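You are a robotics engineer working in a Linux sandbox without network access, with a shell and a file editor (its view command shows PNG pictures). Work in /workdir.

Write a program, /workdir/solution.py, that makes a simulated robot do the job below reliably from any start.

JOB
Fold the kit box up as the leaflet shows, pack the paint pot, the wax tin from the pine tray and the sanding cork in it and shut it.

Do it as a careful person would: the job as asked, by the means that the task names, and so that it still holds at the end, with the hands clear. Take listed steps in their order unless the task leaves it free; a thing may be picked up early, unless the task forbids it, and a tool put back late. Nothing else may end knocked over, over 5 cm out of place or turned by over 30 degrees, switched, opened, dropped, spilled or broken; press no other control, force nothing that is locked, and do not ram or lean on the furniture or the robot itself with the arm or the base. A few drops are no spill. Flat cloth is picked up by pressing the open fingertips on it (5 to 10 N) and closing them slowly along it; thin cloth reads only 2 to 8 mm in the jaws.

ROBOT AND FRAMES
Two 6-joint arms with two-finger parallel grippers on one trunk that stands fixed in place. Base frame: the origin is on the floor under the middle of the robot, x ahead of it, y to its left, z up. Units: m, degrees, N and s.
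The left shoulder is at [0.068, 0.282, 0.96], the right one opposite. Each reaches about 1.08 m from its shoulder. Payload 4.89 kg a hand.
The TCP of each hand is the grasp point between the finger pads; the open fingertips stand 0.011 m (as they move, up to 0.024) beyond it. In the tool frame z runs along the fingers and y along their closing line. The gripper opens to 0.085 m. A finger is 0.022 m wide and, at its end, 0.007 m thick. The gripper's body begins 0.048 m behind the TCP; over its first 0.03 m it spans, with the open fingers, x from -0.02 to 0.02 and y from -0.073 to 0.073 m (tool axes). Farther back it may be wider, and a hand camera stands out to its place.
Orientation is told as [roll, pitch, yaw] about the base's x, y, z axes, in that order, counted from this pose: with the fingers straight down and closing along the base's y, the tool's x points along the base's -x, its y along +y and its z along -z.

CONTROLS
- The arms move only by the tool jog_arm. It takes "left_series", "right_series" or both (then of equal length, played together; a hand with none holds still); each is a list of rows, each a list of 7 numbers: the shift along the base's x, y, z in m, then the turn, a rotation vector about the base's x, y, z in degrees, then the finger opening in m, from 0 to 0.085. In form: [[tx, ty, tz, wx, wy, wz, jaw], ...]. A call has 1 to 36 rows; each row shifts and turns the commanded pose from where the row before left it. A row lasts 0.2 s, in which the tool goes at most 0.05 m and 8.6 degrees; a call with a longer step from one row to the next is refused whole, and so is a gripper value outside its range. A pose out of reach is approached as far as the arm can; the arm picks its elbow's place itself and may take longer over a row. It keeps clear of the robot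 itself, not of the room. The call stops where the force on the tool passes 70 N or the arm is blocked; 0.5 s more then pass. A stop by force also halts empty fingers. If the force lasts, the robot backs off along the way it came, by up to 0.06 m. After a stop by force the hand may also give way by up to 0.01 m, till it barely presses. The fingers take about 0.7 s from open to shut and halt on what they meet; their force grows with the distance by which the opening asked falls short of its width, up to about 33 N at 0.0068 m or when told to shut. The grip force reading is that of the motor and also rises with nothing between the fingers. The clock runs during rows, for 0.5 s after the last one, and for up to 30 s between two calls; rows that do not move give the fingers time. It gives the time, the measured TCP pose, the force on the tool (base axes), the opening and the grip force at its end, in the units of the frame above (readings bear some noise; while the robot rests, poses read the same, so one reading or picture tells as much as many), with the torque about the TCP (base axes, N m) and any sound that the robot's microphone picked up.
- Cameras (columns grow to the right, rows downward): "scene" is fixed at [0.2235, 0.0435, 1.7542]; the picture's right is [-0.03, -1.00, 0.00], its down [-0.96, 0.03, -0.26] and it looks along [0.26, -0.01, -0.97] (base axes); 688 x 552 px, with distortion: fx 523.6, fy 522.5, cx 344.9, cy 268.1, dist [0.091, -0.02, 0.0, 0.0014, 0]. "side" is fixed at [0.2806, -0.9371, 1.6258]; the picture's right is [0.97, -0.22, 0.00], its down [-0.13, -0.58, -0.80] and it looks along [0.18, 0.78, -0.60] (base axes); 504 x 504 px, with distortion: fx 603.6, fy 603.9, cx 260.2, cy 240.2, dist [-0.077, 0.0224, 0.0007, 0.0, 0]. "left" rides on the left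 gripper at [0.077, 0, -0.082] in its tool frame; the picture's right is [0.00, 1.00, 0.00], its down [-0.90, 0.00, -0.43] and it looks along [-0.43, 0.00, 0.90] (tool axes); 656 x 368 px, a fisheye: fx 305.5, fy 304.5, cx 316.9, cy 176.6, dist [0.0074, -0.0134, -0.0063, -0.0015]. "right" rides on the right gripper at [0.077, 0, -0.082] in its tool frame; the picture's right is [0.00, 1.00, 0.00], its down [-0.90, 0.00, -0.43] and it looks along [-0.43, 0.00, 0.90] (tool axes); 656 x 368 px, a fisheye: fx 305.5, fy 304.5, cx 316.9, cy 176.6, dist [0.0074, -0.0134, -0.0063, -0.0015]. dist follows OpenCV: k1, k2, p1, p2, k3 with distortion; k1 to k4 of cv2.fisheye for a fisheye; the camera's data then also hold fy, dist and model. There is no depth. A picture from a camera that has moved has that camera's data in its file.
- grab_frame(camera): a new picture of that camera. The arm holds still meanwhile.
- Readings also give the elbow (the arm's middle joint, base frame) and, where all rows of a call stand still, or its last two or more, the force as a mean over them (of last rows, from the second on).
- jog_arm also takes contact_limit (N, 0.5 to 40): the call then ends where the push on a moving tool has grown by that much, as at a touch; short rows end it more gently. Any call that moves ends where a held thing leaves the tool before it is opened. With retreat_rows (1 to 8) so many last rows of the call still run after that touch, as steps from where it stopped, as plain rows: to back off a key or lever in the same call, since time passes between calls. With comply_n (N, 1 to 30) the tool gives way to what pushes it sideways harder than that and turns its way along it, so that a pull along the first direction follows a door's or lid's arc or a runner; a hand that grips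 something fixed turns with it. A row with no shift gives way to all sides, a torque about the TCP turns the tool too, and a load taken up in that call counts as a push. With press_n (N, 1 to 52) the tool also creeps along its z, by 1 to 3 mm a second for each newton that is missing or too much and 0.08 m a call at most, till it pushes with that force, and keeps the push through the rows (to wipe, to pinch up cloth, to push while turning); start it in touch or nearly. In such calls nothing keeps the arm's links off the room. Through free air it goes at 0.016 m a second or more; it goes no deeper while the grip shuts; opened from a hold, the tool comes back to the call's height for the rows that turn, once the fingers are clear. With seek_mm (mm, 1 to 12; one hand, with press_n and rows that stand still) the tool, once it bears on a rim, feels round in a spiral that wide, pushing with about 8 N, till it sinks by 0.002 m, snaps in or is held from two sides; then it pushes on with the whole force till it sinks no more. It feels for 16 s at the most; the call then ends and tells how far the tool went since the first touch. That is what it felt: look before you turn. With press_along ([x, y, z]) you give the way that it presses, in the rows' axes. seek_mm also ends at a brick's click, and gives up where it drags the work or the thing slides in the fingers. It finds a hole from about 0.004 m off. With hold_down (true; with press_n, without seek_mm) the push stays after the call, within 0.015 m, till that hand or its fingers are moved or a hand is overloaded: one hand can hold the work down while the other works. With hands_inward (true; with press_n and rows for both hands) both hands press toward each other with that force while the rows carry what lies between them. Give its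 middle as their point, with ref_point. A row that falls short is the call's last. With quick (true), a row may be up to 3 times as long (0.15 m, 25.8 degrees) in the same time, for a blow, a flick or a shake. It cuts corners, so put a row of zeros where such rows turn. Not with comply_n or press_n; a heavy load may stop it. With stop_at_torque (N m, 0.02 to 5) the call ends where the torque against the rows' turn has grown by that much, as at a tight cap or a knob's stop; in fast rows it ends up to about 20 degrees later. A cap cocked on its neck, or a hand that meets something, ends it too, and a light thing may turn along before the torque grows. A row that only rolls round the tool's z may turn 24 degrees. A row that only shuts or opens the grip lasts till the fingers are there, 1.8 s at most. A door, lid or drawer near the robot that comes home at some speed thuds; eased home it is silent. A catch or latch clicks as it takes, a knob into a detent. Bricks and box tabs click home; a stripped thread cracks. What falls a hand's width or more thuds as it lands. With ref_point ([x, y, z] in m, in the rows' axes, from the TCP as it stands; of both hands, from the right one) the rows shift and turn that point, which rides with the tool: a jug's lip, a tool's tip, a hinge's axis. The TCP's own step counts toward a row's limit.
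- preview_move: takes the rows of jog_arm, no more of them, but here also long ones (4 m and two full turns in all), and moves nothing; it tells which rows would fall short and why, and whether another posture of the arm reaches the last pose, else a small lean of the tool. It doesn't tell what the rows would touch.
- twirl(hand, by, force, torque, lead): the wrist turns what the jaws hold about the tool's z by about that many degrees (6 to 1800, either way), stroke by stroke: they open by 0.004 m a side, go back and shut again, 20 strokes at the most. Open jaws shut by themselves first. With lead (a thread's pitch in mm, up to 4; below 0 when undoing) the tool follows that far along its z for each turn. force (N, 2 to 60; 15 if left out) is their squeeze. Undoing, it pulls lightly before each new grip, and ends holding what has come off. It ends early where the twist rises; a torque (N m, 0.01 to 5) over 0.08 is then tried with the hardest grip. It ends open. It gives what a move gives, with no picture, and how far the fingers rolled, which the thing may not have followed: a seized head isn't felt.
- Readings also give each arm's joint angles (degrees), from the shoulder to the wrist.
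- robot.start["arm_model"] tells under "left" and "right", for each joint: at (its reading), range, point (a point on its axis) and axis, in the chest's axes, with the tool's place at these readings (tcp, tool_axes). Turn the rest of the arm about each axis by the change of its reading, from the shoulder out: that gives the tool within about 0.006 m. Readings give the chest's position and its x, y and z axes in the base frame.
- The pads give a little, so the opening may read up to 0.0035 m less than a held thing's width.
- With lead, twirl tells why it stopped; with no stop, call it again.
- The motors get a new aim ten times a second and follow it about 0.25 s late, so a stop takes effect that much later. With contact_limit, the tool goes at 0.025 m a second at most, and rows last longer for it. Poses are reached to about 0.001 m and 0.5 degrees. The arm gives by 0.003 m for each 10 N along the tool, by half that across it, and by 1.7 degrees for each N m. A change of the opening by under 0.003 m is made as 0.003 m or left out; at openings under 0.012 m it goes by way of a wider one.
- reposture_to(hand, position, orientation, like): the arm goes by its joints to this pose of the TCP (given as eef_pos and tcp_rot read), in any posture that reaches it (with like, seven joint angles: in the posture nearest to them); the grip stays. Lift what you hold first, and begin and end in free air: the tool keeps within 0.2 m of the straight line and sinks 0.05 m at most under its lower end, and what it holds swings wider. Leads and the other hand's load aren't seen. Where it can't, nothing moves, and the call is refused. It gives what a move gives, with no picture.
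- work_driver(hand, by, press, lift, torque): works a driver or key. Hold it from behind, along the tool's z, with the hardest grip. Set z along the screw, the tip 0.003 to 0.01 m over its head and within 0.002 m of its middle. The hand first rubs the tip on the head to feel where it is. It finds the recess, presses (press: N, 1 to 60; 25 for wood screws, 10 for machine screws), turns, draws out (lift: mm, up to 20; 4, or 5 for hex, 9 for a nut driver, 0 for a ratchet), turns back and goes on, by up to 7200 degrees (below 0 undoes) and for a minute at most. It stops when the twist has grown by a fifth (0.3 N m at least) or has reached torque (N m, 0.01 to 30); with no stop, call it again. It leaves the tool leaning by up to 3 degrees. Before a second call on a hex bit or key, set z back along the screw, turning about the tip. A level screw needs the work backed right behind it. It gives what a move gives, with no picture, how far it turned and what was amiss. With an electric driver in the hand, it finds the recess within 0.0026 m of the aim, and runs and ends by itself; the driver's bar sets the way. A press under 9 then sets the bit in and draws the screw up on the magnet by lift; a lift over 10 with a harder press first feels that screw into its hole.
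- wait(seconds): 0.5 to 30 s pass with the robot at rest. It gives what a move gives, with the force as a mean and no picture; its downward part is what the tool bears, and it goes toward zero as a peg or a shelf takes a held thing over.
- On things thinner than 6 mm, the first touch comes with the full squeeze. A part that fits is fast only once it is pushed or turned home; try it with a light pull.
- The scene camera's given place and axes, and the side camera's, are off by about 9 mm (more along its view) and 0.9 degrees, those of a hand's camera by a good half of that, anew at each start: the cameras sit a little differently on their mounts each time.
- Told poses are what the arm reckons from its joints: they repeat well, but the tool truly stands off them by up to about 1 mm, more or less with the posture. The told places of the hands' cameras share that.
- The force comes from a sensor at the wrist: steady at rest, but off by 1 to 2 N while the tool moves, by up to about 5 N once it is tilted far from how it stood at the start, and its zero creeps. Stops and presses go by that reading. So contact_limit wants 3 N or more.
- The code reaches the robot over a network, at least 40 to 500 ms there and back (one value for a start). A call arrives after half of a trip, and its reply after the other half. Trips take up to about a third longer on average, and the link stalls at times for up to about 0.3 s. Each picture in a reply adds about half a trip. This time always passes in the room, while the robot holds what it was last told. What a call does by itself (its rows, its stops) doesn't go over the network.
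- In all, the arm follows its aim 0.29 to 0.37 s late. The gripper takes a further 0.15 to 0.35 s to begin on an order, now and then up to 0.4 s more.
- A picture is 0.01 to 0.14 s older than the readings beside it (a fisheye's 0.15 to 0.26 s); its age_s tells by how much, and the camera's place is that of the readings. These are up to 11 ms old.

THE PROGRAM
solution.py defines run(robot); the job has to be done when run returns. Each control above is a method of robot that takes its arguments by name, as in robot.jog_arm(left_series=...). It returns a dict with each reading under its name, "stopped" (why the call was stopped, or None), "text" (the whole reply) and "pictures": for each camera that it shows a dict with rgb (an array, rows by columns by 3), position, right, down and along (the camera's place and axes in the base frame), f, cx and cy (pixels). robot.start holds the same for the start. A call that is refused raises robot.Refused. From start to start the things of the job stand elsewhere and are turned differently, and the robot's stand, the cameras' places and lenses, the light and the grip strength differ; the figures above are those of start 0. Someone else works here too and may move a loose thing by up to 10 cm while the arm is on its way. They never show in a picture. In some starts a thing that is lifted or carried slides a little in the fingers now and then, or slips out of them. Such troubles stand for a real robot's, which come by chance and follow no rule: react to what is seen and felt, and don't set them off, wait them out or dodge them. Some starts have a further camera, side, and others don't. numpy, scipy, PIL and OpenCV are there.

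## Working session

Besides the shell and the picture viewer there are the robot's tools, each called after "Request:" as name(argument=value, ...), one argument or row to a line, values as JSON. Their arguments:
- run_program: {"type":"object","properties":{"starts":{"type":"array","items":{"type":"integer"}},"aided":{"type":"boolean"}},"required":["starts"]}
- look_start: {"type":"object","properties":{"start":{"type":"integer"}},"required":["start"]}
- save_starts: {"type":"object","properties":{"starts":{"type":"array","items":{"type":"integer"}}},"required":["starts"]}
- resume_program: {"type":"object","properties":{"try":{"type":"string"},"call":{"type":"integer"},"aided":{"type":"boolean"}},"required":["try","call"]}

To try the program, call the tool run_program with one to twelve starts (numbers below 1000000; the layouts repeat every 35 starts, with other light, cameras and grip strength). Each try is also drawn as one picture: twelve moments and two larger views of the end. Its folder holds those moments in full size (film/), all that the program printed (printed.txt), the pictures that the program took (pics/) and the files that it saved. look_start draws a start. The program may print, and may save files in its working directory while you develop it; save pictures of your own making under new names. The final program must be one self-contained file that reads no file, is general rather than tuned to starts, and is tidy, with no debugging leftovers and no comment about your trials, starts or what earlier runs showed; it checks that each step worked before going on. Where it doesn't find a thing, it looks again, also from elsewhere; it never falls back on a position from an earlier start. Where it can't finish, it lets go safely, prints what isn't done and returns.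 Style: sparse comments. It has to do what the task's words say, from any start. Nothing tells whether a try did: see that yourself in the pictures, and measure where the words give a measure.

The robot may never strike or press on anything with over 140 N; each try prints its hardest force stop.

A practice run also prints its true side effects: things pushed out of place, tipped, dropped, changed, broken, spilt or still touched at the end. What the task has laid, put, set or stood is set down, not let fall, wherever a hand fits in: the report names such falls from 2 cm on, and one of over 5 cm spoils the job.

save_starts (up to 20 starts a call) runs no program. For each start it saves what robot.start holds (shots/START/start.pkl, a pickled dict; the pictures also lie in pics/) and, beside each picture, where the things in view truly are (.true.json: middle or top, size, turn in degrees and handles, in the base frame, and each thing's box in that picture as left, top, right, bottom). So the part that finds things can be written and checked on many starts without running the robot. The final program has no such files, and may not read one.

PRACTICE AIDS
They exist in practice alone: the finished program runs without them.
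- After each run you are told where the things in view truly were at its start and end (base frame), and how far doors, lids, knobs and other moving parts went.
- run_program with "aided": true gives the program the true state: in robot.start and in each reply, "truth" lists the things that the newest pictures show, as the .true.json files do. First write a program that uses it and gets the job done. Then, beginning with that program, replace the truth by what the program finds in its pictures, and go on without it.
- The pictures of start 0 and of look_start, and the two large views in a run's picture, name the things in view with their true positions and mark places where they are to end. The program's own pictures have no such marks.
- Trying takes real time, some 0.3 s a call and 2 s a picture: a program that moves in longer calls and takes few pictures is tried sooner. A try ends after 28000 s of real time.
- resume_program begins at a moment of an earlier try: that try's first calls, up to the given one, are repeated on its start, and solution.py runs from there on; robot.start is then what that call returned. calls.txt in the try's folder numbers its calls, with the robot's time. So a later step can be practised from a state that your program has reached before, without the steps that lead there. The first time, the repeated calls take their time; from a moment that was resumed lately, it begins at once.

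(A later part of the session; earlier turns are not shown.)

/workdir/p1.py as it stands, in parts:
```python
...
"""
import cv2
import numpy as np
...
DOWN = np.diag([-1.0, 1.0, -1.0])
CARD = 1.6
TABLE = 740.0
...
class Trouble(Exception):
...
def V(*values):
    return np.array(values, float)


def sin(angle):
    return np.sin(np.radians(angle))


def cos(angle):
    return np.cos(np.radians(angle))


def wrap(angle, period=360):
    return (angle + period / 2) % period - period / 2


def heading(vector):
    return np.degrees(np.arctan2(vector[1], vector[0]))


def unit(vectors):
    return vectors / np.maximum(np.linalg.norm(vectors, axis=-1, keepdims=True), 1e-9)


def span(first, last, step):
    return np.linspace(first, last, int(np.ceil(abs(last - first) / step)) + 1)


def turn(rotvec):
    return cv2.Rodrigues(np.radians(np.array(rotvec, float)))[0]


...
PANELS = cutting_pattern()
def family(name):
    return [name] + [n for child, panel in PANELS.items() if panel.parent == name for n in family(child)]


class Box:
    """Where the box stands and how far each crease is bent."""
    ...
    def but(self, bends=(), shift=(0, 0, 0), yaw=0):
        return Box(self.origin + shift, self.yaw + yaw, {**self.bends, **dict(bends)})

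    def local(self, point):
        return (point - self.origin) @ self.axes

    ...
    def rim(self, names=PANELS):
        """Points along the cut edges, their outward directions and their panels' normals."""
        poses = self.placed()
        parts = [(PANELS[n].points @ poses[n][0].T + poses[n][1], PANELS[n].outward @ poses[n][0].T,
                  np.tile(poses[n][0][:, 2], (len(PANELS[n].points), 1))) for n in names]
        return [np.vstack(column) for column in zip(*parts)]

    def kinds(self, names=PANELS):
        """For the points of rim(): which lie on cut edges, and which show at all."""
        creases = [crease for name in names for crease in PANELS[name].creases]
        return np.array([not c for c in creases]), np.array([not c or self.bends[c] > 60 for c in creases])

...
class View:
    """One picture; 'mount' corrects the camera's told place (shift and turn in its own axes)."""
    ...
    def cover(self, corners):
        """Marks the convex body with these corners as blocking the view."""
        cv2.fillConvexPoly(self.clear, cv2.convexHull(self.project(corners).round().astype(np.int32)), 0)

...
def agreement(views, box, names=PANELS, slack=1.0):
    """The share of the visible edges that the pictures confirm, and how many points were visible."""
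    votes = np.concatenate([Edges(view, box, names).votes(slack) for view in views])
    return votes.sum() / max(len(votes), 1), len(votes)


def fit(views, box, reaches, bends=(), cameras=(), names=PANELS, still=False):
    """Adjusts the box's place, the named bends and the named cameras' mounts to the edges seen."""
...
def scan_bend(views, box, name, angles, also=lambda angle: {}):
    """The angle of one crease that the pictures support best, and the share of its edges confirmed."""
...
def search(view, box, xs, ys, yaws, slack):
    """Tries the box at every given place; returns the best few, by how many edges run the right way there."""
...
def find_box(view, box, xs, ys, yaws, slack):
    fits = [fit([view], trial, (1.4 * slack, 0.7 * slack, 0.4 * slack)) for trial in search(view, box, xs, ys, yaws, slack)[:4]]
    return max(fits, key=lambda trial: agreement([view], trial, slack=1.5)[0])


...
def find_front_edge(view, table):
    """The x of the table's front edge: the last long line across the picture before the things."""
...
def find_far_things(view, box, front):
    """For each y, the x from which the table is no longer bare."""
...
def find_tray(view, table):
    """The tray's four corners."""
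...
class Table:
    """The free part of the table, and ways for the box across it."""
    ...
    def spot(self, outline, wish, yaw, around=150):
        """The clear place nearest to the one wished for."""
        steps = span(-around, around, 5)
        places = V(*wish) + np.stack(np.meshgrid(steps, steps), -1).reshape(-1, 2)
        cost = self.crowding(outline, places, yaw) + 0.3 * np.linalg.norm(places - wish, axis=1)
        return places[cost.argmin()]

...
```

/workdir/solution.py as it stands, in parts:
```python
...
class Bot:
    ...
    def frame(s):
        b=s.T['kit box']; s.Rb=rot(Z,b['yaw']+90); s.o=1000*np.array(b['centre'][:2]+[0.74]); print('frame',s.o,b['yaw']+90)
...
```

View /workdir/a.png

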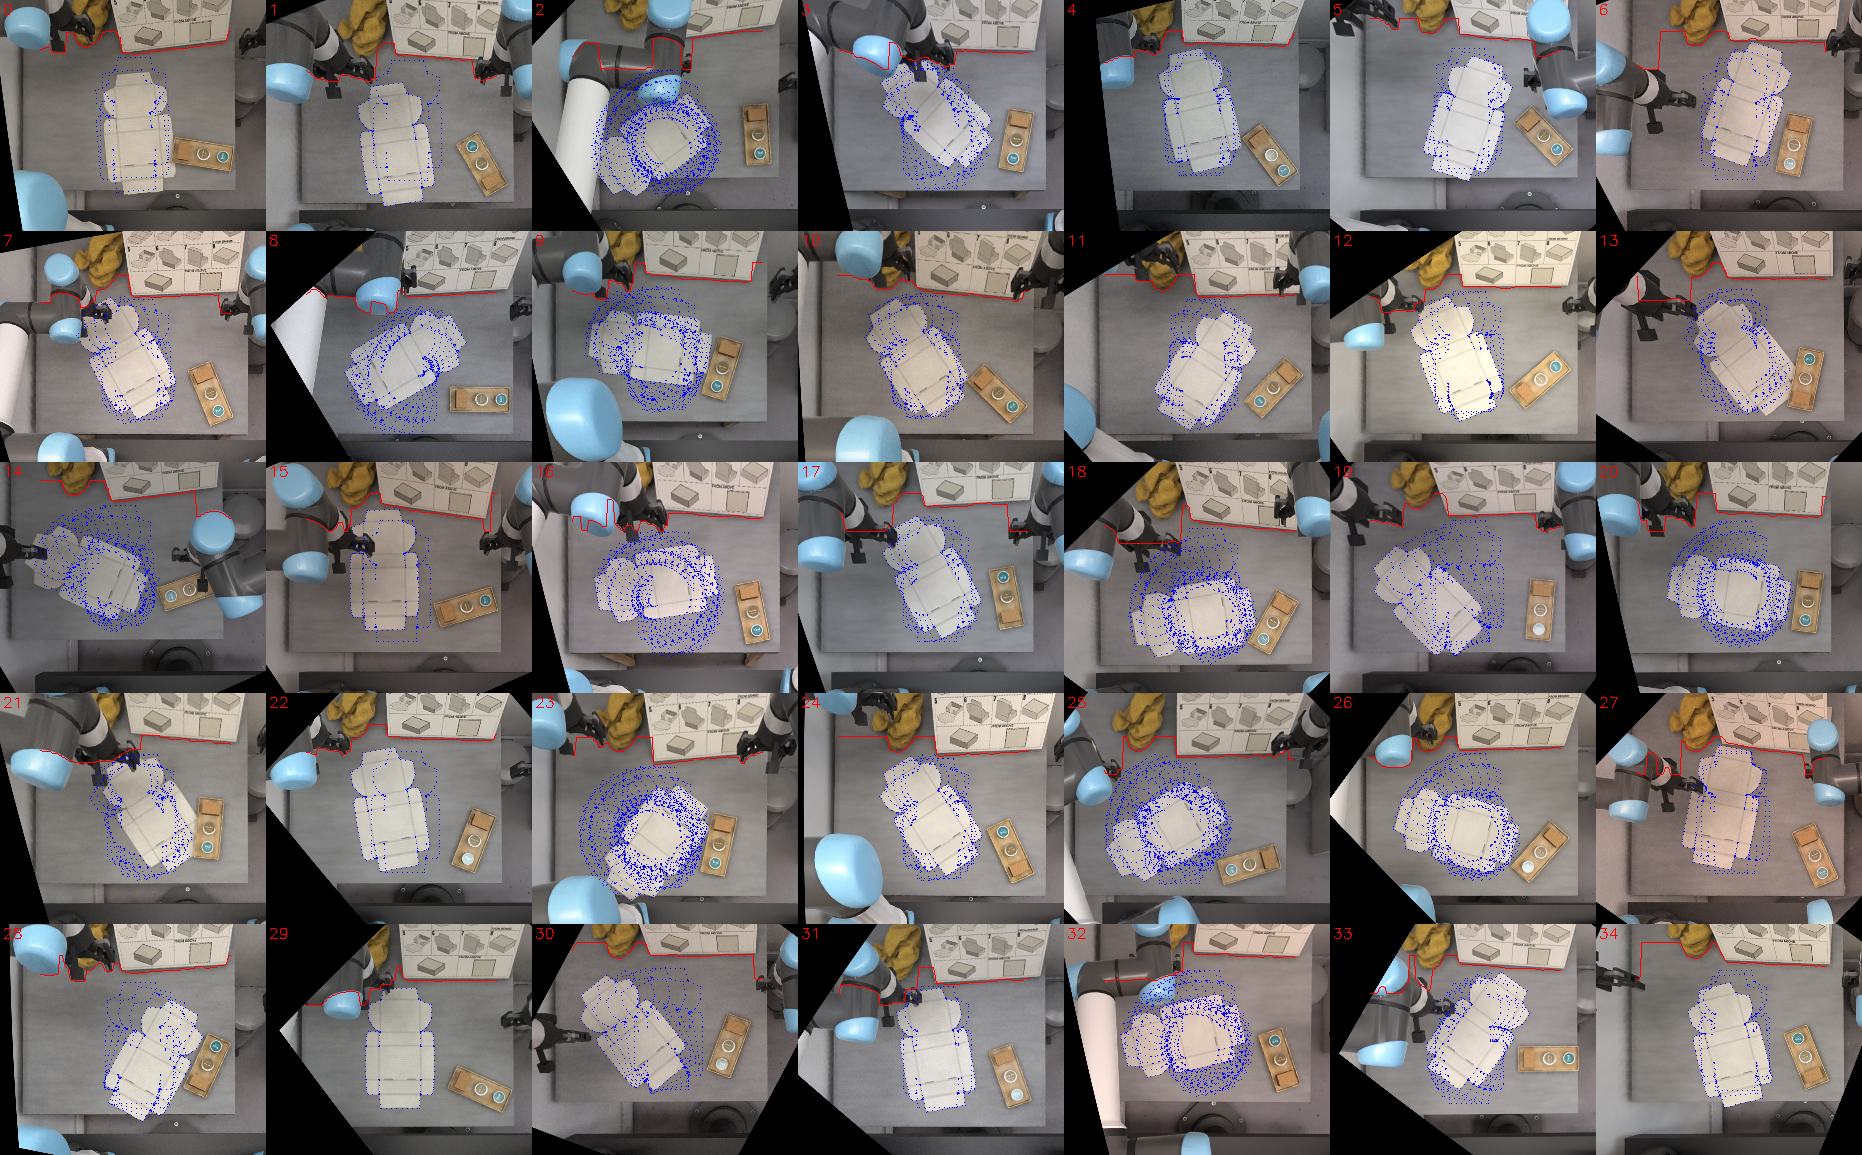

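```bash
cd /workdir; cat > p2.py <<'E'


# ---------------------------------------------------------------- the arms

HANDS = ('left', 'right')
HAND_AT = {1: 'left', -1: 'right'}
TIP_X, TIP_Y = 11, 7


def tool(toward=0, lean=0, yaw=0):
    """Fingers down, turned by yaw, then with the hand leaning toward that heading."""
    return turn(V(-sin(toward), cos(toward), 0) * lean) @ turn(Z * yaw) @ DOWN


def finger_reach(jaw):
    """How far the fingertips stand beyond the TCP."""
    return np.sqrt(57.15**2 - (jaw / 2 - 5.5)**2) - 32.9


def between(a, b):
    return Rotation.from_matrix(b @ a.T).as_rotvec(degrees=True)


class Arms:
    """Moves the hands along waypoints (fingertips' middle, orientation, opening) given in a frame."""

    def __init__(self, robot):
        self.robot, self.reading = robot, dict(robot.start)
        self.frame = Box((0, 0, TABLE), 0)
        self.jaw = {hand: min(85, self.opening(hand)) for hand in HANDS}
        self.aim = {hand: self.pose(hand) for hand in HANDS}
        self.clicks = 0

    def call(self, control, **arguments):
        try:
            reply = getattr(self.robot, control)(**arguments)
        except self.robot.Refused as refusal:
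            raise Trouble(f'{control} was refused: {refusal}')
        self.reading.update(reply)
        self.clicks += sum(line.count('click') for line in reply['text'].split('\n') if line.startswith('heard'))
        return reply

    def wait(self, seconds):
        self.call('wait', seconds=seconds)

    def opening(self, hand):
        return 1000 * self.reading[hand + '_opening']

    def pose(self, hand):
        R = Rotation.from_euler('xyz', self.reading[hand + '_tcp_rot'], degrees=True).as_matrix() @ DOWN
        return 1000 * V(*self.reading[hand + '_eef_pos']), R

    def force(self, hand):
        return V(*self.reading[hand + '_contact_force']) @ self.frame.axes

    def tip(self, hand, aimed=False):
        tcp, R = self.aim[hand] if aimed else self.pose(hand)
        return self.frame.local(tcp + R[:, 2] * finger_reach(self.jaw[hand]))

    def here(self, hand, shift=(0, 0, 0), jaw=None):
        return self.tip(hand) + shift, self.frame.axes.T @ self.aim[hand][1], self.jaw[hand] if jaw is None else jaw

    def resync(self, hand):
        tcp, R = self.pose(hand)
        give = (V(*self.reading[hand + '_contact_force']) @ R) * (0.15, 0.15, 0.3)
        self.aim[hand] = tcp - R @ give, R

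    def subdivide(self, goals, step):
        now = {hand: (self.aim[hand][0] + self.aim[hand][1][:, 2] * finger_reach(self.jaw[hand]), self.aim[hand][1], self.jaw[hand])
               for hand in goals[0]}
        fine = []
        for goal in goals:
            moves = {hand: (goal[hand][0] - tip, between(R, goal[hand][1]), goal[hand][2] - jaw) for hand, (tip, R, jaw) in now.items()}
            count = max(int(np.ceil(max(np.linalg.norm(shift) / step, np.linalg.norm(spin) / 8, 1) - 1e-6))
                        for shift, spin, _ in moves.values())
            for share in np.arange(1, count + 1) / count:
                fine.append({hand: (now[hand][0] + shift * share, turn(spin * share) @ now[hand][1], now[hand][2] + widen * share)
                             for hand, (shift, spin, widen) in moves.items()})
            now = goal
        return fine

    def rows(self, hand, goals):
        rows = []
        for goal in goals:
            tip, R, jaw = goal[hand]
            tcp = tip - R[:, 2] * finger_reach(jaw)
            row = np.r_[(tcp - self.aim[hand][0]) / 1000, between(self.aim[hand][1], R), np.clip(jaw / 1000, 0, 0.085)]
            rows.append(row.tolist())
            self.aim[hand], self.jaw[hand] = (tcp, R), jaw
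        return rows

    def go(self, ways, step=34, **options):
        """Plays the waypoints of one or both hands. True if a contact_limit ended the move."""
        axes, origin = self.frame.axes, self.frame.origin
        todo = []
        for i in range(max(map(len, ways.values()))):
            points = {hand: way[min(i, len(way) - 1)] for hand, way in ways.items()}
            todo.append({hand: (origin + axes @ tip, axes @ R, jaw) for hand, (tip, R, jaw) in points.items()})
        for hand in ways:
            if np.linalg.norm(self.force(hand)) < 2.5 and np.linalg.norm(self.pose(hand)[0] - self.aim[hand][0]) > 1.5:
                self.aim[hand] = self.pose(hand)
        while todo:
            fine = self.subdivide(todo, step)
            stop = self.call('jog_arm', **{hand + '_series': self.rows(hand, fine[:36]) for hand in ways}, **options)['stopped']
            todo = fine[36:]
            if stop:
                row = re.search(r'row (\d+)', stop)
                done = min(int(row.group(1)), len(fine)) if row else min(36, len(fine))
                todo = fine[done:]
            for hand in ways:
                lag = np.linalg.norm(self.pose(hand)[0] - self.aim[hand][0])
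                if stop or 'press_n' in options or lag > 8 + np.linalg.norm(self.force(hand)) / 2:
                    self.resync(hand)
                    if stop:
                        self.jaw[hand] = fine[done - 1][hand][2]
                    elif 'press_n' not in options:
                        raise Trouble(f'the {hand} hand fell short by {lag:.0f} mm')
            if stop and 'left the tool' not in stop:
                if 'contact_limit' in options and 'changed by' in stop:
                    return True
                raise Trouble(stop)
        return False

    def move(self, hand, way, step=34, **options):
        return self.go({hand: way}, step, **options)

    def press(self, hand, way, newtons, step=34, keep=True):
        self.move(hand, way, step, press_n=newtons, press_along=[0, 0, -1], **({'hold_down': True} if keep else {}))

    def rise(self, hand, height, jaw=None):
        self.move(hand, [self.here(hand, Z * max(0, height - self.tip(hand)[2]), jaw)])

    def hand_outline(self, hand):
        """Corners of the two fingers, in the base frame."""
        tcp, R = self.pose(hand)
        jaw = self.opening(hand)
        corners = [(x, y, finger_reach(jaw) + z) for x in (-14, 14) for y, z in ((-2, 2), (10, 2), (-2, -50), (17, -50))]
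        return [tcp + ((V(*corners) + Y * jaw / 2) * (1, side, 1)) @ R.T for side in (1, -1)]
E
sed -i 's/^import cv2$/import re\n\nimport cv2/' p1.py
cat > p3.py <<'E'


# ---------------------------------------------------------------- shapes that the fingers follow

def ray(angle):
    return V(cos(angle), 0, sin(angle))


def on_inner_wall(wall, roll, r):
    """A point on the inner wall's outer face, with the front wall raised and the rest rolled over."""
    mirror = V(-1, 1, 1)
    return (V(69.5, 0, 0.8) + 53 * ray(wall) + 4.8 * ray(wall + roll / 2) + r * ray(wall + roll) + 0.8 * ray(wall + roll - 90)) * mirror


def on_lid(wall, slope, r, out=0.8):
    """A point r from the lid's crease and 'out' from its middle plane; slope counts from the table."""
    return V(69.5, 0, 0.8) + 53.1 * ray(wall) + r * ray(slope) + out * ray(slope - 90)


def sweep(hinge, out, length, first, last):
    """Where an upright fingertip goes to fold a panel from one angle to another."""
    tips = []
    for angle in span(first, last, 7):
        along = out * cos(angle) + Z * sin(angle)
        if angle <= 90:
            tips.append(hinge + length * along - 12 * Z + 1.2 * out)
        else:
            tips.append(hinge + 0.8 * Z + (length - 13) * along + 0.8 * (out * sin(angle) - Z * cos(angle)))
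    return [tip + TIP_X * out for tip in tips]


def behind_lid(wall, slope, r, lean, jaw):
    """The open hand, with its upper finger against the outside of the lid."""
    heights = np.arange(0, 110, 0.5)
    widths = np.interp(heights, [0, 5.9, 6, 38, 55, 70], [7, 7, 12.5, 14, 33, 38])
    across = ray(180 - lean)
    back = np.r_[[V(0, 0, 0)], widths[:, None] * across + heights[:, None] * ray(90 - lean)]
    back = back[back @ ray(slope) + r <= 132]
    finger = on_lid(wall, slope, r) - ray(slope - 90) * (back @ ray(slope - 90)).min()
    return finger - across * jaw / 2, tool(0, lean, 90), jaw


def astride_lid(slope, jaw, rear=(71.3, 0, 40)):
    """The open hand, one finger on the lid and the other behind the back wall."""
    lean = 180 - slope + np.degrees(np.arcsin((on_lid(89, slope, 0) - rear) @ ray(slope - 90) / jaw))
    return rear + ray(180 - lean) * jaw / 2, tool(0, lean, 90), jaw


def footprint(box, *more):
    """What of the box, and of the given points, needs room low over the table."""
    upright = Box((0, 0, 0), 0, box.bends)
    points = upright.rim()[0][upright.kinds()[0]][::3]
    return np.vstack([points[points[:, 2] < 30, :2], PANELS['floor'].outline, *more])


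# ---------------------------------------------------------------- the job

class Job:
    def __init__(self, robot):
        self.arms = Arms(robot)
        self.mounts = {camera: np.zeros(6) for camera in ('scene', 'side', 'left', 'right')}
        self.box = Box((480, 190, TABLE), 0)
        self.table = None

    @property
    def box(self):
        return self.arms.frame

    @box.setter
    def box(self, box):
        self.arms.frame = box

    def in_base(self, x, y, height, yaw=0, jaw=85):
        return self.box.local(V(x, y, self.box.origin[2] + height)), tool(yaw=yaw - self.box.yaw), jaw

    def park(self):
        places = {'left': (430, 390), 'right': (450, -420)}
        ways = {}
        for hand in HANDS:
            lift = Z * max(0, 230 - self.arms.tip(hand)[2])
            ways[hand] = [self.arms.here(hand, lift), self.in_base(*places[hand], 320)]
        self.arms.go(ways)

    def stand_by(self, hand, yaw=0, jaw=0):
        x, y = self.box.origin[:2]
        self.arms.rise(hand, 130)
        self.arms.move(hand, [self.in_base(x + 30, min(y + 230, 410) if hand == 'left' else y - 280, 170, yaw, jaw)])

    # ------------------------------------------------------------ looking

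    def view(self, camera):
        if camera in HANDS:
            self.arms.wait(0.5)
        view = View(camera, self.arms.call('grab_frame', camera=camera)['pictures'][camera], self.mounts[camera])
        for hand in HANDS:
            for finger in self.arms.hand_outline(hand):
                view.cover(finger)
        return view

    def find_near(self, view, around, twist, slack):
        x, y = self.box.origin[:2]
        steps = span(-around, around, 1.2 * slack)
        return find_box(view, self.box, x + steps, y + steps, self.box.yaw + span(-twist, twist, 0.4 * slack), slack)

    def look(self, hand, scans=()):
        """Measures the box's place and bends anew; 'scans' gives the angles to try for creases just worked."""
        view, scans = self.view(hand), dict(scans)
        unsure = [name for scanned in scans for name in family(scanned)]
        sure = [name for name in PANELS if name not in unsure]
        bent = [name for name in PANELS if abs(self.box.bends[name]) > 10 or name in scans]
        box = fit([view], self.box, (10, 4), [name for name in bent if name in sure], names=sure)
        for name, angles in scans.items():
            box = box.but({name: scan_bend([view], box, name, angles)[0]})
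        box = fit([view], box, (3, 2), bent)
        share, count = agreement([view], box)
        if share < 0.45 or count < 15:
            raise Trouble('the box is not where it was')
        self.box = box

    def overlook(self, hand, u=60):
        """Finds the box from high above, also if it has been moved."""
        middle = self.box.origin + self.box.axes @ V(u, 0, 0)
        self.arms.rise(hand, 150)
        self.arms.move(hand, [self.in_base(max(middle[0] - 30, 370), min(middle[1], 390), 210)])
        view = self.view(hand)
        self.box = fit([view], self.find_near(view, 130, 24, 6), (3, 2))
        if agreement([view], self.box)[0] < 0.5:
            raise Trouble('the box was not found')
        return view

    def calibrate(self, hand):
        """Learns how a hand's camera sits on its mount, from views of the flat blank."""
        views = [self.overlook(hand)]
        x, y, _ = self.box.origin + self.box.axes @ V(40, 0, 0)
        x, y = max(x, 400), np.clip(y, 100, 330)
        for yaw, height in ((-80, 130), (0, 50), (80, 130)):
            self.arms.move(hand, [self.in_base(x, y, height, yaw)])
            views.append(self.view(hand))
        self.box = fit(views, self.box, (14, 7, 3, 1.5), cameras=(hand,))
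        if min(agreement([view], self.box)[0] for view in views) < 0.6:
            raise Trouble(f"the {hand} camera's views of the blank do not agree")
        self.mounts[hand] = views[0].mount

    def feel_table(self):
        x, y, _ = self.box.origin
        tip, R, _ = self.in_base(x, min(y, 390), 20)
        self.arms.move('left', [(tip + 60 * Z, R, 0), (tip, R, 0)])
        if not self.arms.move('left', [(tip - 40 * Z, R, 0)], 2, contact_limit=5):
            raise Trouble('the table was not felt')
        self.box = self.box.but(shift=Z * (self.arms.tip('left')[2] - CARD))

    def survey(self):
        self.park()
        for camera in ('scene', 'side', 'left'):
            if camera == 'left':
                self.arms.move('left', [self.in_base(450, 200, 330)])
            elif camera not in self.arms.robot.start['pictures']:
                continue
            view = self.view(camera)
            self.box = find_box(view, self.box, span(280, 700, 12), span(-50, 470, 12), np.arange(0, 360, 5), 10)
            if agreement([view], self.box, slack=1.5)[0] > 0.62:
                break
        self.overlook('left')
        self.feel_table()
        self.calibrate('left')
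        self.park()
        view = self.view('scene')
        seen = self.find_near(view, 50, 4, 8)
        view.mount = view.mount + np.r_[(self.box.origin - seen.origin) @ view.told[1], 0, 0, 0]
        fit([view], self.box, (10, 5, 3), cameras=('scene',), still=True)
        self.mounts['scene'] = view.mount
        front, tray = find_front_edge(view, self.box.origin[2]), find_tray(view, self.box.origin[2])
        if front is None or tray is None:
            raise Trouble("the tray or the table's edge was not found")
        self.table = Table(front, find_far_things(view, self.box, front), tray)

    # ------------------------------------------------------------ placing and holding the box

    def place(self, wish, yaw, room, carry):
        """Brings the box to the clear place nearest to the wish; 'room' is what the fingers will need."""
        goal = self.table.spot(footprint(self.box, *room), wish, yaw)
        for _ in range(3):
            if np.linalg.norm(self.box.origin[:2] - goal) < 8 and abs(wrap(self.box.yaw - yaw)) < 3:
                return
            way = self.table.way(footprint(self.box), self.box, goal, yaw)
            carry([Box((*place, self.box.origin[2]), angle, self.box.bends) for place, angle in way])
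            self.overlook('left', 0 if self.box.bends['front wall'] > 60 else 60)
        raise Trouble('the box did not go to its place')

    def along(self, stations, tip, R, jaw):
        return [(self.box.local(box.origin + box.axes @ tip), turn(Z * (box.yaw - self.box.yaw)) @ R, jaw) for box in stations]

    def drag(self, stations):
        arms = self.arms
        R = tool(yaw=wrap((self.box.yaw - stations[-1].yaw) / 2 - self.box.yaw))
        tip = V(35 if self.box.bends['side', 1] < 30 else 0, 0, 8)
        self.stand_by('right')
        arms.rise('left', 110)
        arms.move('left', [(tip + 110 * Z, R, 70), (tip, R, 70)])
        arms.press('left', [(tip, R, 70)] * 5, 20, keep=False)
        for i in range(0, len(stations), 12):
            arms.press('left', self.along(stations[i:i + 12], V(*tip[:2], arms.tip('left', True)[2]), R, 70), 20, 12, keep=False)
        self.box = stations[-1]
        arms.rise('left', 110)

    def tow(self, stations):
        arms, tip, R = self.arms, V(-67.1, 0, 32), tool(yaw=90)
        arms.rise('left', 130)
        arms.move('left', [(tip + 90 * Z, R, 22), (tip, R, 22), (tip, R, 0)])
        if not 3 < arms.opening('left') < 10:
            raise Trouble('the front wall is not in the fingers')
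        arms.move('left', [(tip, R, 0)] + self.along(stations, tip, R, 0), 14)
        self.box = stations[-1]
        arms.move('left', [(tip, R, 22)] * 3 + [(tip + 90 * Z, R, 22)])

    def hold(self, hand, u, v, R, newtons=38):
        """Pins the card with a closed fingertip, without pushing it sideways."""
        arms = self.arms
        arms.rise(hand, 100)
        arms.move(hand, [(V(u, v, 100), R, 0), (V(u, v, 7), R, 0)])
        idle, shift = arms.force(hand), V(0, 0, 0)
        for rows in (5, 3, 3, 3):
            arms.press(hand, [(arms.tip(hand, True) + shift, R, 0)] * rows, newtons)
            push = arms.force(hand) - idle
            shift = push * (1, 1, 0) / 4
            if np.hypot(*push[:2]) < 3 and push[2] > newtons - 8:
                break
        if push[2] < newtons / 2 or arms.tip(hand)[2] > 9:
            raise Trouble('the card is not held down')

    # ------------------------------------------------------------ folding

    def pry(self, hand, hinge, out, length, R, top=72):
        """Lifts a flat panel by pressing on its cut edge and carrying the edge up along its arc."""
        arms, start = self.arms, hinge + out * (length + TIP_X + 5)
        arms.rise(hand, 90)
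        arms.move(hand, [(start + 90 * Z, R, 0), (start + 5 * Z, R, 0)])
        idle = arms.force(hand)
        if not arms.move(hand, [(start - 6 * Z, R, 0)], 2, contact_limit=4):
            raise Trouble('no table beside the card')
        start[2] = arms.tip(hand)[2] - 0.7
        aim = start - out * 7
        arms.move(hand, [(start, R, 0), (aim, R, 0)], 3)
        for _ in range(5):
            push = (arms.force(hand) - idle) @ out
            if push > 12:
                break
            aim = aim - out * min(3, (14 - push) / 3.3)
            arms.move(hand, [(aim, R, 0)], 1.5)
        felt = arms.tip(hand)
        radius = length - max((felt - aim) @ out, 3.5)
        hinge = hinge + out * ((felt - hinge) @ out - TIP_X - length)
        arc = [hinge + out * TIP_X + (out * cos(a) + Z * sin(a)) * radius + Z * felt[2] for a in span(0, top, 6)[1:]]
        away = [arc[-1] + 8 * Z + 6 * out, hinge + out * (length + 17) + Z * (length + 6), hinge + out * (length + 17) + Z * 90]
        arms.move(hand, [(tip, R, 0) for tip in arc])
        arms.move(hand, [(tip, R, 0) for tip in away])

    def crease(self, hand, name, hinge, out, length, R, least, top, dwell):
        """Bends a panel past its place until, let go, it rests at 'least' or more."""
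        arms, lookout = self.arms, (hinge + out * 45 + 95 * Z, R, 0)
        arms.rise(hand, 95)
        arms.move(hand, [lookout])
        self.look(hand, {name: span(0, 110, 2)})
        for _ in range(6):
            bend = self.box.bends[name]
            if bend >= least:
                return
            if bend < 22:
                self.pry(hand, hinge, out, length, R)
            else:
                tips = sweep(hinge, out, length, max(bend - 16, 18), top)
                first = tips[0] + 4 * out
                arms.move(hand, [(tip, R, 0) for tip in [first * (1, 1, 0) + 80 * Z, first] + tips])
                arms.wait(dwell)
                back = sweep(hinge, out, length, top, 92) + [hinge + out * 45 + Z * (length - 9)]
                arms.move(hand, [(tip, R, 0) for tip in back] + [lookout])
            self.look(hand, {name: span(0, 110, 2)})
            if bend >= 22:
                top += np.clip(least + 2 - self.box.bends[name], 0, 6)
        raise Trouble(f'the {name} does not stay bent')

    def hold_floor_for(self, s):
        worker, holder = HAND_AT[s], HAND_AT[-s]
        for hand in HANDS:
            self.arms.rise(hand, 110)
        self.arms.move(worker, [(V(0, s * 150, 115), tool(yaw=-90 * s), 0)])
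        self.hold(holder, 0, -s * 25, tool(-90 * s, 18, 90 * s))

    def lay_out(self):
        self.place((max(460, self.table.front + 225), 165), 0, [(-10, -175), (10, -175)], self.drag)
        self.stand_by('left')
        self.calibrate('right')

    def raise_sides(self):
        for s in (1, -1):
            if self.box.bends['side', s] < 80:
                self.hold_floor_for(s)
                self.crease(HAND_AT[s], ('side', s), V(0, s * 83.5, 0), s * Y, 53, tool(yaw=-90 * s), 80, 145, 6.5)

    def fold_ear(self, s, e, top):
        """Turns an ear in with one finger while the other backs the side, then pinches its crease."""
        arms, hand, height = self.arms, HAND_AT[s], 32
        splay = 1 / np.tan(np.radians(self.box.bends['side', s] + 2))
        hinge = V(e * 67.3, s * (83.5 + (height + 8) * splay), height)

        def on_ear(angle, across, slack=0):
            normal = V(e * sin(angle), s * cos(angle), 0)
            thickness = TIP_X * abs(normal @ np.cross(across, Z)) + TIP_Y / 2 * abs(normal @ across)
            return hinge + 36 * V(e * cos(angle), -s * sin(angle), 0) + normal * (thickness + 1 + slack)

        def wrench(angle, slack=0):
            across = e * X
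            for _ in range(4):
                thickness = TIP_X * abs(across[0]) + TIP_Y / 2 * abs(across[1])
                outer, inner = on_ear(angle, across, slack), V(e * 26, s * (82.5 + height * splay - slack - thickness), height)
                across = unit(outer - inner)
            return (outer + inner) / 2, tool(yaw=wrap(heading(across * e) - 90 * s)), min(85, np.linalg.norm(outer - inner) - TIP_Y)

        def lifted(waypoint):
            return waypoint[0] + 60 * Z, *waypoint[1:]

        if self.box.bends['ear', s, e] < 35:
            arms.move(hand, [lifted(wrench(-8, 6))])
            arms.move(hand, [wrench(-8, 6)] + [wrench(angle) for angle in span(0, 100, 8)], 15)
            arms.move(hand, [wrench(angle, 3) for angle in (80, 60, 40)] + [wrench(25, 6), lifted(wrench(25, 6))])
        way = [(on_ear(angle, Y) + s * 46 * Y, tool(), 85) for angle in span(20, 115, 12)]
        arms.move(hand, [lifted(way[0])] + way)
        gap = 47 * np.tan(np.radians(180 - top)) + 2
        arms.move(hand, [(V(e * 31.3, hinge[1] + s * (1.5 - gap / 2), height), tool(), gap)] * 16, 3)
        arms.move(hand, way[-1:], 4)
        arms.move(hand, way[-2:2:-1] + [lifted(way[3])])

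    def turn_ears_in(self):
        for s in (-1, 1):
            hand, lookout = HAND_AT[s], (V(0, s * 95, 130), tool(yaw=-60 * s), 85)
            ears = {('ear', s, e): span(-10, 130, 3) for e in (-1, 1)}
            if min(self.box.bends[name] for name in ears) > 80:
                continue
            self.hold_floor_for(s)
            for top in (154, 160, 165, None):
                self.arms.move(hand, [lookout])
                self.look(hand, ears)
                short = [e for e in (-1, 1) if self.box.bends['ear', s, e] <= 80]
                if short and not top:
                    raise Trouble('an ear does not stay in')
                if not short:
                    break
                for e in short:
                    self.fold_ear(s, e, top)
E
cat > dev.py <<'E'


# ================= dev only
import pickle,time,traceback
np.set_printoptions(suppress=True,precision=1,linewidth=200)
NAMES={'kit box '+k:v for k,v in {'front wall':'front wall','wall top':'wall top','inner wall':'inner wall','back wall':'back wall','lid':'lid','lid flap':'flap'}.items()}
for s_,w in((1,'left'),(-1,'right')):
    NAMES[f'kit box {w} side']=('side',s_); NAMES[f'kit box {w} lid wing']=('wing',s_)
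    NAMES[f'kit box {w} back ear']=('ear',s_,1); NAMES[f'kit box {w} front ear']=('ear',s_,-1)
def short(n): return n.replace(' wall','').replace('wall ','') if isinstance(n,str) else n[0][0]+'RL'[n[1]>0]+('fb'[n[2]>0] if len(n)>2 else '')
TRUE={}; LOG=dict(n=0,job=None,views=0)
_call=Arms.call
def call(self,control,**k):
    r=_call(self,control,**k); LOG['n']+=1
    tr=r.get('truth')
    if tr:
        for t in (tr['things'] if isinstance(tr,dict) else tr): TRUE[t['name']]=dict(t,at=LOG['n'])
    extra=[l for l in r['text'].split('\n') if l.startswith('heard')]
    st=r.get('stopped') or ''
    if extra or (st and 'changed by' not in st and 'left the tool' not in st): say(control,st[:110],extra)
    return r
Arms.call=call
def say(*a): print(f"[{LOG['n']} {LOG['job'].arms.reading['time_s']:.0f}s]",*a,flush=True)
def true_box():
    t=TRUE.get('kit box') or TRUE.get('kit box inside')
    if not t: return None
    return Box((*(1000*np.array(t.get('centre') or t['top'])[:2]),740),t['yaw']+90,{NAMES[k]:v['now'] for k,v in TRUE.items() if k in NAMES})
def report(job,what):
    b,t=job.box,true_box(); s=f'{what} {b.origin[0]:.0f},{b.origin[1]:.0f},{wrap(b.yaw):.0f}'
    if t: s+=f' err {(b.origin-t.origin)[0]:.1f},{(b.origin-t.origin)[1]:.1f},{wrap(b.yaw-t.yaw):.1f}'
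    for n in PANELS:
        e=b.bends[n]; tv=t.bends[n] if t else e
        if abs(e-LOG.get(n,0))>2.5 or abs(e-tv)>3: s+=f' {short(n)}={e:.0f}'+(f'({tv:.0f})' if t else ''); LOG[n]=e
    say(s)
_view=Job.view
def view(self,camera):
    v=_view(self,camera); t=true_box(); LOG['views']+=1
    pickle.dump(dict(camera=camera,pic=v.lens,mount=v.mount,clear=v.clear>0.5,box=(self.box.origin,self.box.yaw,self.box.bends),true=t and (t.origin,t.yaw,t.bends),things=dict(TRUE),by=traceback.extract_stack()[-2].name),open(f"v{LOG['n']:03d}.pkl",'wb'))
    return v
Job.view=view
def traced(name,after):
    if not hasattr(Job,name): return
    f=getattr(Job,name)
    def g(self,*a,**k):
        LOG['job']=self
        try: r=f(self,*a,**k)
        except Trouble as e:
            if not getattr(e,'told',0): say('TROUBLE in',name,e,'tips',self.arms.tip('left'),self.arms.tip('right')); e.told=1
            raise
        after(self,name,a); return r
    setattr(Job,name,g)
def state(j,name,a):
    say('==',name); t=j.table
    pickle.dump(dict(n=LOG['n'],box=(j.box.origin.tolist(),j.box.yaw,j.box.bends),mounts={k:v.tolist() for k,v in j.mounts.items()},table=(float(t.front),[x.tolist() for x in t.far],t.tray.tolist())),open(f'state_{name}.pkl','wb'))
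for n in('look','overlook'): traced(n,lambda j,n,a:report(j,n[:4]+a[0][0]))
traced('calibrate',lambda j,n,a:(report(j,'calib'),say(a[0],j.mounts[a[0]].round(1),'z',j.box.origin[2].round(1))))
for n in('survey','lay_out','raise_sides','turn_ears_in','lock_front','crease_lid','raise_back','pack','shut'): traced(n,state)
for n in('pry','hold','drag','tow','fold_ear'): traced(n,lambda j,n,a:None)
def resumed(robot,S):
    j=Job(robot); LOG['job']=j; LOG['n']=S['n']; j.box=Box(*S['box']); j.mounts={k:np.array(v) for k,v in S['mounts'].items()}
    f,far,tr=S['table']; j.table=Table(f,[np.array(x) for x in far],np.array(tr))
    for h in HANDS: j.arms.resync(h)
    return j
E
cat > e.py <<'E'
def run(robot):
    j=Job(robot); LOG['job']=j
    try:
        j.survey(); say(j.table.front); j.lay_out(); j.raise_sides(); j.turn_ears_in()
    except Trouble as e: say('END',e); j.view('scene')
E
cat > mk.sh <<'E'
#!/bin/sh
cat p1.py p2.py p3.py p4.py dev.py e.py > solution.py 2>/dev/null; python3 -c "import ast;ast.parse(open('solution.py').read())"
E
chmod +x mk.sh; touch p4.py; ./mk.sh; python3 -c "
import solution"
```

```text
(no output)
```

Request:
run_program(
  starts=[21],
  aided=true,
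)

```text
start 21: the program ran to its end; ended at 90 s after 61 calls; force stops 0; side effects: none; picture: runs/031_start21/film.png
truly, at the start (base frame, m): kit box middle [0.48, 0.079, 0.741], turned -57.0 degrees; paint pot middle [0.38, -0.105, 0.758], turned -96.0 degrees; kit box inside top [0.481, 0.08, 0.742], turned -57.0 degrees; wax tin middle [0.456, -0.113, 0.755], turned -96.0 degrees; sanding cork middle [0.534, -0.12, 0.755], turned -96.0 degrees; kit box back wall middle [0.561, 0.132, 0.741], turned to -0.0 degrees (shut 90.0, open 0.0); kit box left back ear middle [0.501, 0.223, 0.741], turned to -0.0 degrees (shut 90.0, open 0.0); kit box lid middle [0.639, 0.182, 0.741], turned to 0.0 degrees (shut 90.0, open 0.0); kit box left side middle [0.421, 0.172, 0.741], turned to -0.0 degrees (shut 90.0, open 0.0); kit box left lid wing middle [0.587, 0.268, 0.741], turned to 0.0 degrees (shut 90.0, open 0.0); kit box right back ear middle [0.62, 0.039, 0.741], turned to 0.0 degrees (shut 90.0, open 0.0); pine tray middle [0.458, -0.113, 0.747], turned -96.0 degrees; kit box right side middle [0.54, -0.013, 0.741], turned to -0.1 degrees (shut 90.0, open 0.0); kit box right lid wing middle [0.696, 0.1, 0.741], turned to 0.0 degrees (shut 90.0, open 0.0); kit box front wall middle [0.4, 0.027, 0.741], turned to -0.0 degrees (shut 90.0, open 0.0); kit box lid flap middle [0.713, 0.23, 0.741], turned to 0.0 degrees (shut 90.0, open 0.0)
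truly, at the end (base frame, m): kit box middle [0.459, 0.14, 0.741], turned -57.0 degrees; paint pot middle [0.363, -0.052, 0.758], turned -94.0 degrees; kit box inside top [0.46, 0.14, 0.742], turned -57.0 degrees; wax tin middle [0.439, -0.057, 0.755], turned -94.0 degrees; sanding cork middle [0.517, -0.062, 0.755], turned -94.0 degrees; pine tray middle [0.441, -0.057, 0.747], turned -94.0 degrees; kit box back wall middle [0.54, 0.193, 0.741], turned to 0.0 degrees (shut 90.0, open 0.0); kit box right front ear middle [0.439, -0.005, 0.741], turned to -0.0 degrees (shut 90.0, open 0.0); kit box left side middle [0.399, 0.231, 0.741], turned to 0.1 degrees (shut 90.0, open 0.0); kit box right side middle [0.52, 0.048, 0.741], turned to -0.0 degrees (shut 90.0, open 0.0); kit box left back ear middle [0.479, 0.284, 0.741], turned to 0.1 degrees (shut 90.0, open 0.0); kit box right back ear middle [0.6, 0.101, 0.741], turned to 0.1 degrees (shut 90.0, open 0.0); kit box front wall middle [0.379, 0.086, 0.741], turned to 0.1 degrees (shut 90.0, open 0.0); kit box lid middle [0.617, 0.244, 0.741], turned to -0.0 degrees (shut 90.0, open 0.0); kit box wall top middle [0.355, 0.071, 0.741], turned to -0.0 degrees (shut 90.0, open 0.0); kit box left front ear middle [0.318, 0.178, 0.741], turned to 0.0 degrees (shut 90.0, open 0.0)
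truly, parts that move: kit box back wall turns from 90 (shut) to 0 (open) degrees: -0 at the start, -0 to -0 on the way, 0 at the end; kit box left back ear turns from 90 (shut) to 0 (open) degrees: -0 at the start, -0 to 0.1 on the way, 0.1 at the end; kit box lid turns from 90 (shut) to 0 (open) degrees: 0 at the start, 0 to 0 on the way, -0 at the end; kit box left side turns from 90 (shut) to 0 (open) degrees: -0 at the start, -0 to 0.1 on the way, 0.1 at the end; kit box left lid wing turns from 90 (shut) to 0 (open) degrees: 0 at the start, 0 to 0 on the way, 0 at the end; kit box right back ear turns from 90 (shut) to 0 (open) degrees: 0 at the start, 0 to 0.1 on the way, 0.1 at the end; kit box right side turns from 90 (shut) to 0 (open) degrees: -0.1 at the start, -0.1 to -0 on the way, -0 at the end; kit box right lid wing turns from 90 (shut) to 0 (open) degrees: 0 at the start, 0 to 0 on the way, 0 at the end
[6 8s] overl 483,78,33 err 2.6,-0.6,-0.4
[12 19s] overl 483,79,33 err 2.5,-0.3,-0.4
[21 32s] calib 481,79,32 err 0.9,0.1,-0.7
[21 32s] left [ 5.3 -0.7 -1.2  0.1 -0.8  0.2] z 740.1
[23 36s] == survey
[23 36s] 241.0
[36 56s] overl 467,127,32 err 0.0,-0.6,-1.0
[48 73s] overl 462,136,32 err 0.8,-0.7,-0.5
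[60 90s] overl 460,139,33 err 0.8,-0.6,-0.2
[60 90s] TROUBLE in lay_out the box did not go to its place tips [ 44.    1.9 210. ] [-126.7 -255.5  169.7]
[60 90s] END the box did not go to its place
```

View /workdir/runs/031_start21/film.png

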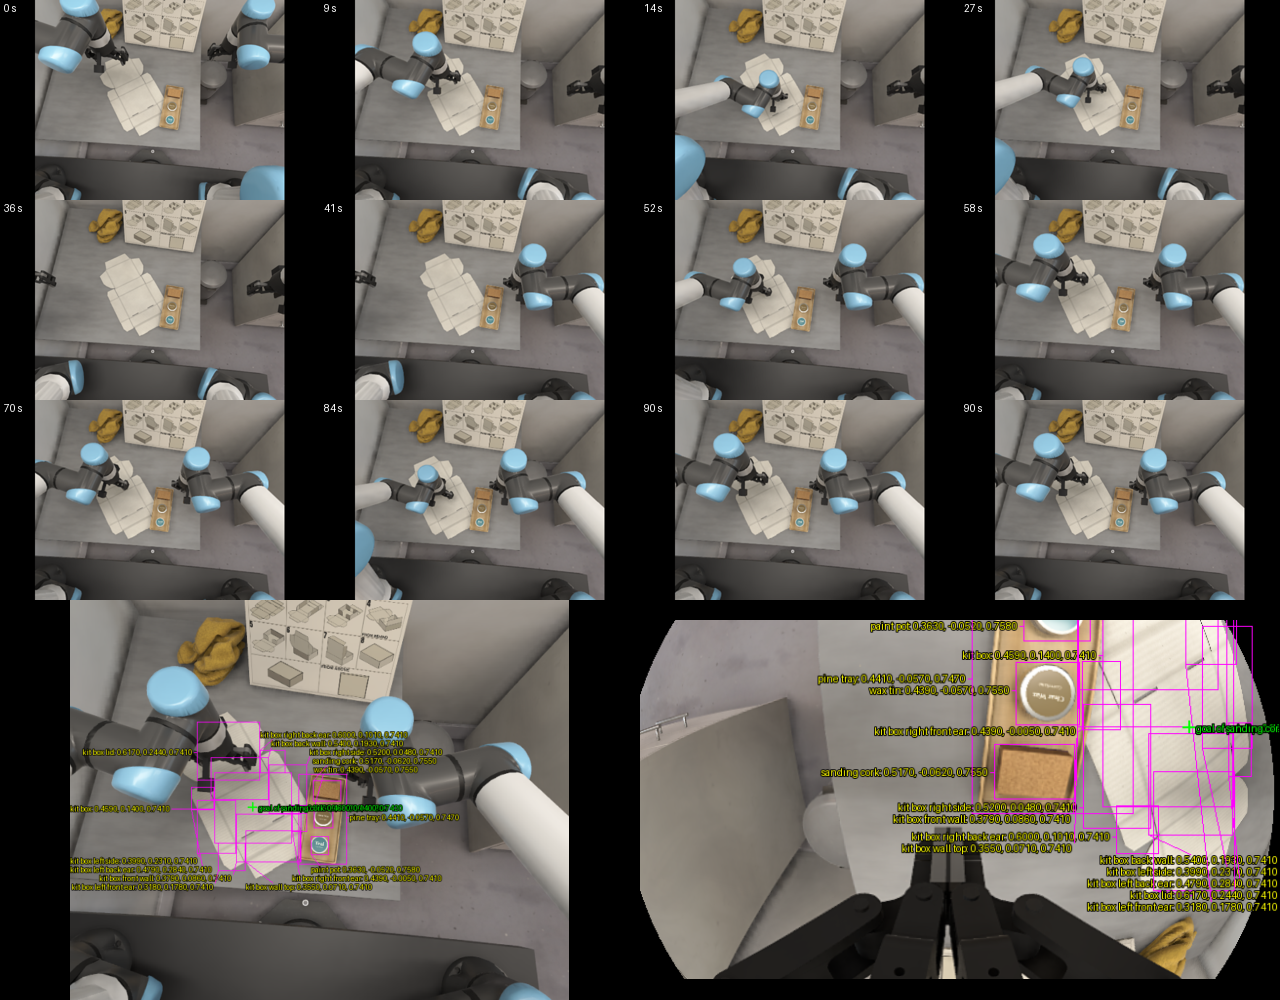

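```bash
cd /workdir; sed -n 22,38p runs/031_start21/calls.txt | tr '\n' ';'; ls runs/031_start21
```

```text
22 35.5 s jog_arm;23 35.6 s grab_frame;24 37.3 s jog_arm;25 39.9 s jog_arm;26 40.8 s jog_arm;27 44.6 s jog_arm;28 46.4 s jog_arm;29 49.0 s jog_arm;30 50.4 s jog_arm;31 51.5 s jog_arm;32 52.7 s jog_arm;33 53.9 s jog_arm;34 55.1 s jog_arm;35 56.2 s wait;36 56.3 s grab_frame;37 58.0 s jog_arm;38 59.2 s jog_arm;calls.txt
film
film.png
pics
printed.txt
solution.py
state_survey.pkl
v002.pkl
v006.pkl
v012.pkl
v015.pkl
v018.pkl
v021.pkl
v023.pkl
v036.pkl
v048.pkl
v060.pkl
v061.pkl
```

```bash
cd /workdir; cat > e.py <<'E'
_p=Arms.press
def press(self,hand,way,n,*a,**k):
    _p(self,hand,way,n,*a,**k)
    if not k.get('keep',True): say('press',self.tip(hand),self.force(hand),np.array(self.reading[hand+'_ft_torque'])*1000,round(self.opening(hand),1))
Arms.press=press
def run(robot):
    j=Job(robot); LOG['job']=j
    try:
        j.survey(); say(j.table.front); j.lay_out(); j.raise_sides(); j.turn_ears_in()
    except Trouble as e: say('END',e); j.view('scene')
E
./mk.sh
```

```text
(no output)
```

Request:
run_program(
  starts=[16],
  aided=true,
)

```text
start 16: the program ran to its end; ended at 70 s after 37 calls; force stops 0; side effects: none; picture: runs/032_start16/film.png
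truly, at the start (base frame, m): kit box middle [0.522, 0.166, 0.741], turned 9.0 degrees; paint pot middle [0.321, -0.173, 0.756], turned -79.0 degrees; kit box inside top [0.522, 0.167, 0.742], turned 9.0 degrees; wax tin middle [0.396, -0.159, 0.754], turned -79.0 degrees; sanding cork middle [0.472, -0.144, 0.754], turned -79.0 degrees; kit box back wall middle [0.508, 0.261, 0.741], turned to -0.0 degrees (shut 90.0, open 0.0); kit box right side middle [0.631, 0.183, 0.741], turned to -0.0 degrees (shut 90.0, open 0.0); kit box left side middle [0.414, 0.149, 0.741], turned to -0.0 degrees (shut 90.0, open 0.0); kit box front wall middle [0.537, 0.071, 0.741], turned to -0.0 degrees (shut 90.0, open 0.0); kit box right back ear middle [0.616, 0.277, 0.741], turned to 0.0 degrees (shut 90.0, open 0.0); kit box left back ear middle [0.399, 0.244, 0.741], turned to 0.0 degrees (shut 90.0, open 0.0); kit box wall top middle [0.541, 0.043, 0.741], turned to -0.0 degrees (shut 90.0, open 0.0); kit box right front ear middle [0.646, 0.088, 0.741], turned to -0.0 degrees (shut 90.0, open 0.0); kit box lid middle [0.493, 0.353, 0.741], turned to 0.0 degrees (shut 90.0, open 0.0); kit box left front ear middle [0.429, 0.054, 0.741], turned to -0.0 degrees (shut 90.0, open 0.0); kit box inner wall middle [0.546, 0.015, 0.741], turned to 0.0 degrees (shut 90.0, open 0.0)
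truly, at the end (base frame, m): kit box middle [0.528, 0.153, 0.741], turned 5.0 degrees; paint pot middle [0.321, -0.173, 0.756], turned -79.0 degrees; kit box inside top [0.528, 0.154, 0.742], turned 5.0 degrees; wax tin middle [0.396, -0.159, 0.754], turned -79.0 degrees; sanding cork middle [0.472, -0.144, 0.754], turned -79.0 degrees; kit box inner wall middle [0.543, 0.0, 0.741], turned to 0.0 degrees (shut 90.0, open 0.0); kit box left side middle [0.418, 0.143, 0.741], turned to 0.1 degrees (shut 90.0, open 0.0); kit box back wall middle [0.519, 0.249, 0.741], turned to 0.0 degrees (shut 90.0, open 0.0); kit box wall top middle [0.54, 0.029, 0.741], turned to 0.0 degrees (shut 90.0, open 0.0); kit box left back ear middle [0.41, 0.238, 0.741], turned to 0.1 degrees (shut 90.0, open 0.0); kit box front wall middle [0.537, 0.057, 0.741], turned to 0.0 degrees (shut 90.0, open 0.0); pine tray middle [0.398, -0.158, 0.746], turned -79.0 degrees; kit box left front ear middle [0.428, 0.047, 0.741], turned to 0.0 degrees (shut 90.0, open 0.0); kit box right side middle [0.638, 0.164, 0.741], turned to 0.1 degrees (shut 90.0, open 0.0); kit box right back ear middle [0.628, 0.259, 0.741], turned to 0.1 degrees (shut 90.0, open 0.0); kit box right front ear middle [0.646, 0.068, 0.741], turned to 0.0 degrees (shut 90.0, open 0.0)
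truly, parts that move: kit box back wall turns from 90 (shut) to 0 (open) degrees: -0 at the start, -0 to -0 on the way, 0 at the end; kit box right side turns from 90 (shut) to 0 (open) degrees: -0 at the start, -0 to 0.1 on the way, 0.1 at the end; kit box left side turns from 90 (shut) to 0 (open) degrees: -0 at the start, -0 to 0.1 on the way, 0.1 at the end; kit box front wall turns from 90 (shut) to 0 (open) degrees: -0 at the start, -0 to -0 on the way, 0 at the end; kit box right back ear turns from 90 (shut) to 0 (open) degrees: 0 at the start, 0 to 0.1 on the way, 0.1 at the end; kit box left back ear turns from 90 (shut) to 0 (open) degrees: 0 at the start, 0 to 0.1 on the way, 0.1 at the end; kit box wall top turns from 90 (shut) to 0 (open) degrees: -0 at the start, -0 to -0 on the way, 0 at the end; kit box right front ear turns from 90 (shut) to 0 (open) degrees: -0 at the start, -0 to -0 on the way, 0 at the end
[6 9s] overl 524,166,99 err 1.8,-0.5,-0.2
[12 21s] overl 524,165,99 err 2.0,-1.0,-0.2
[21 36s] calib 523,168,99 err 1.1,2.1,0.5
[21 36s] left [ 2.1 -1.3 -2.9 -0.2  0.1 -0.7] z 740.2
[23 40s] == survey
[23 40s] 239.0
[28 54s] press [33.9  0.2  0.6] [-1.3  2.1 20.7] [40. 90. 10.] 73.0
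[29 57s] press [14.1 20.1  1.2] [-0.6  1.6  3.2] [-20.  10. -70.] 71.1
[30 60s] press [ 1.1 22.8 -3.6] [ 2.2 -0.3 14.9] [ 40.  30. 190.] 74.5
[36 68s] TROUBLE in overlook the box was not found tips [138.6  85.2 210. ] [ 105.9 -196.1  169.4]
[36 68s] END the box was not found
```

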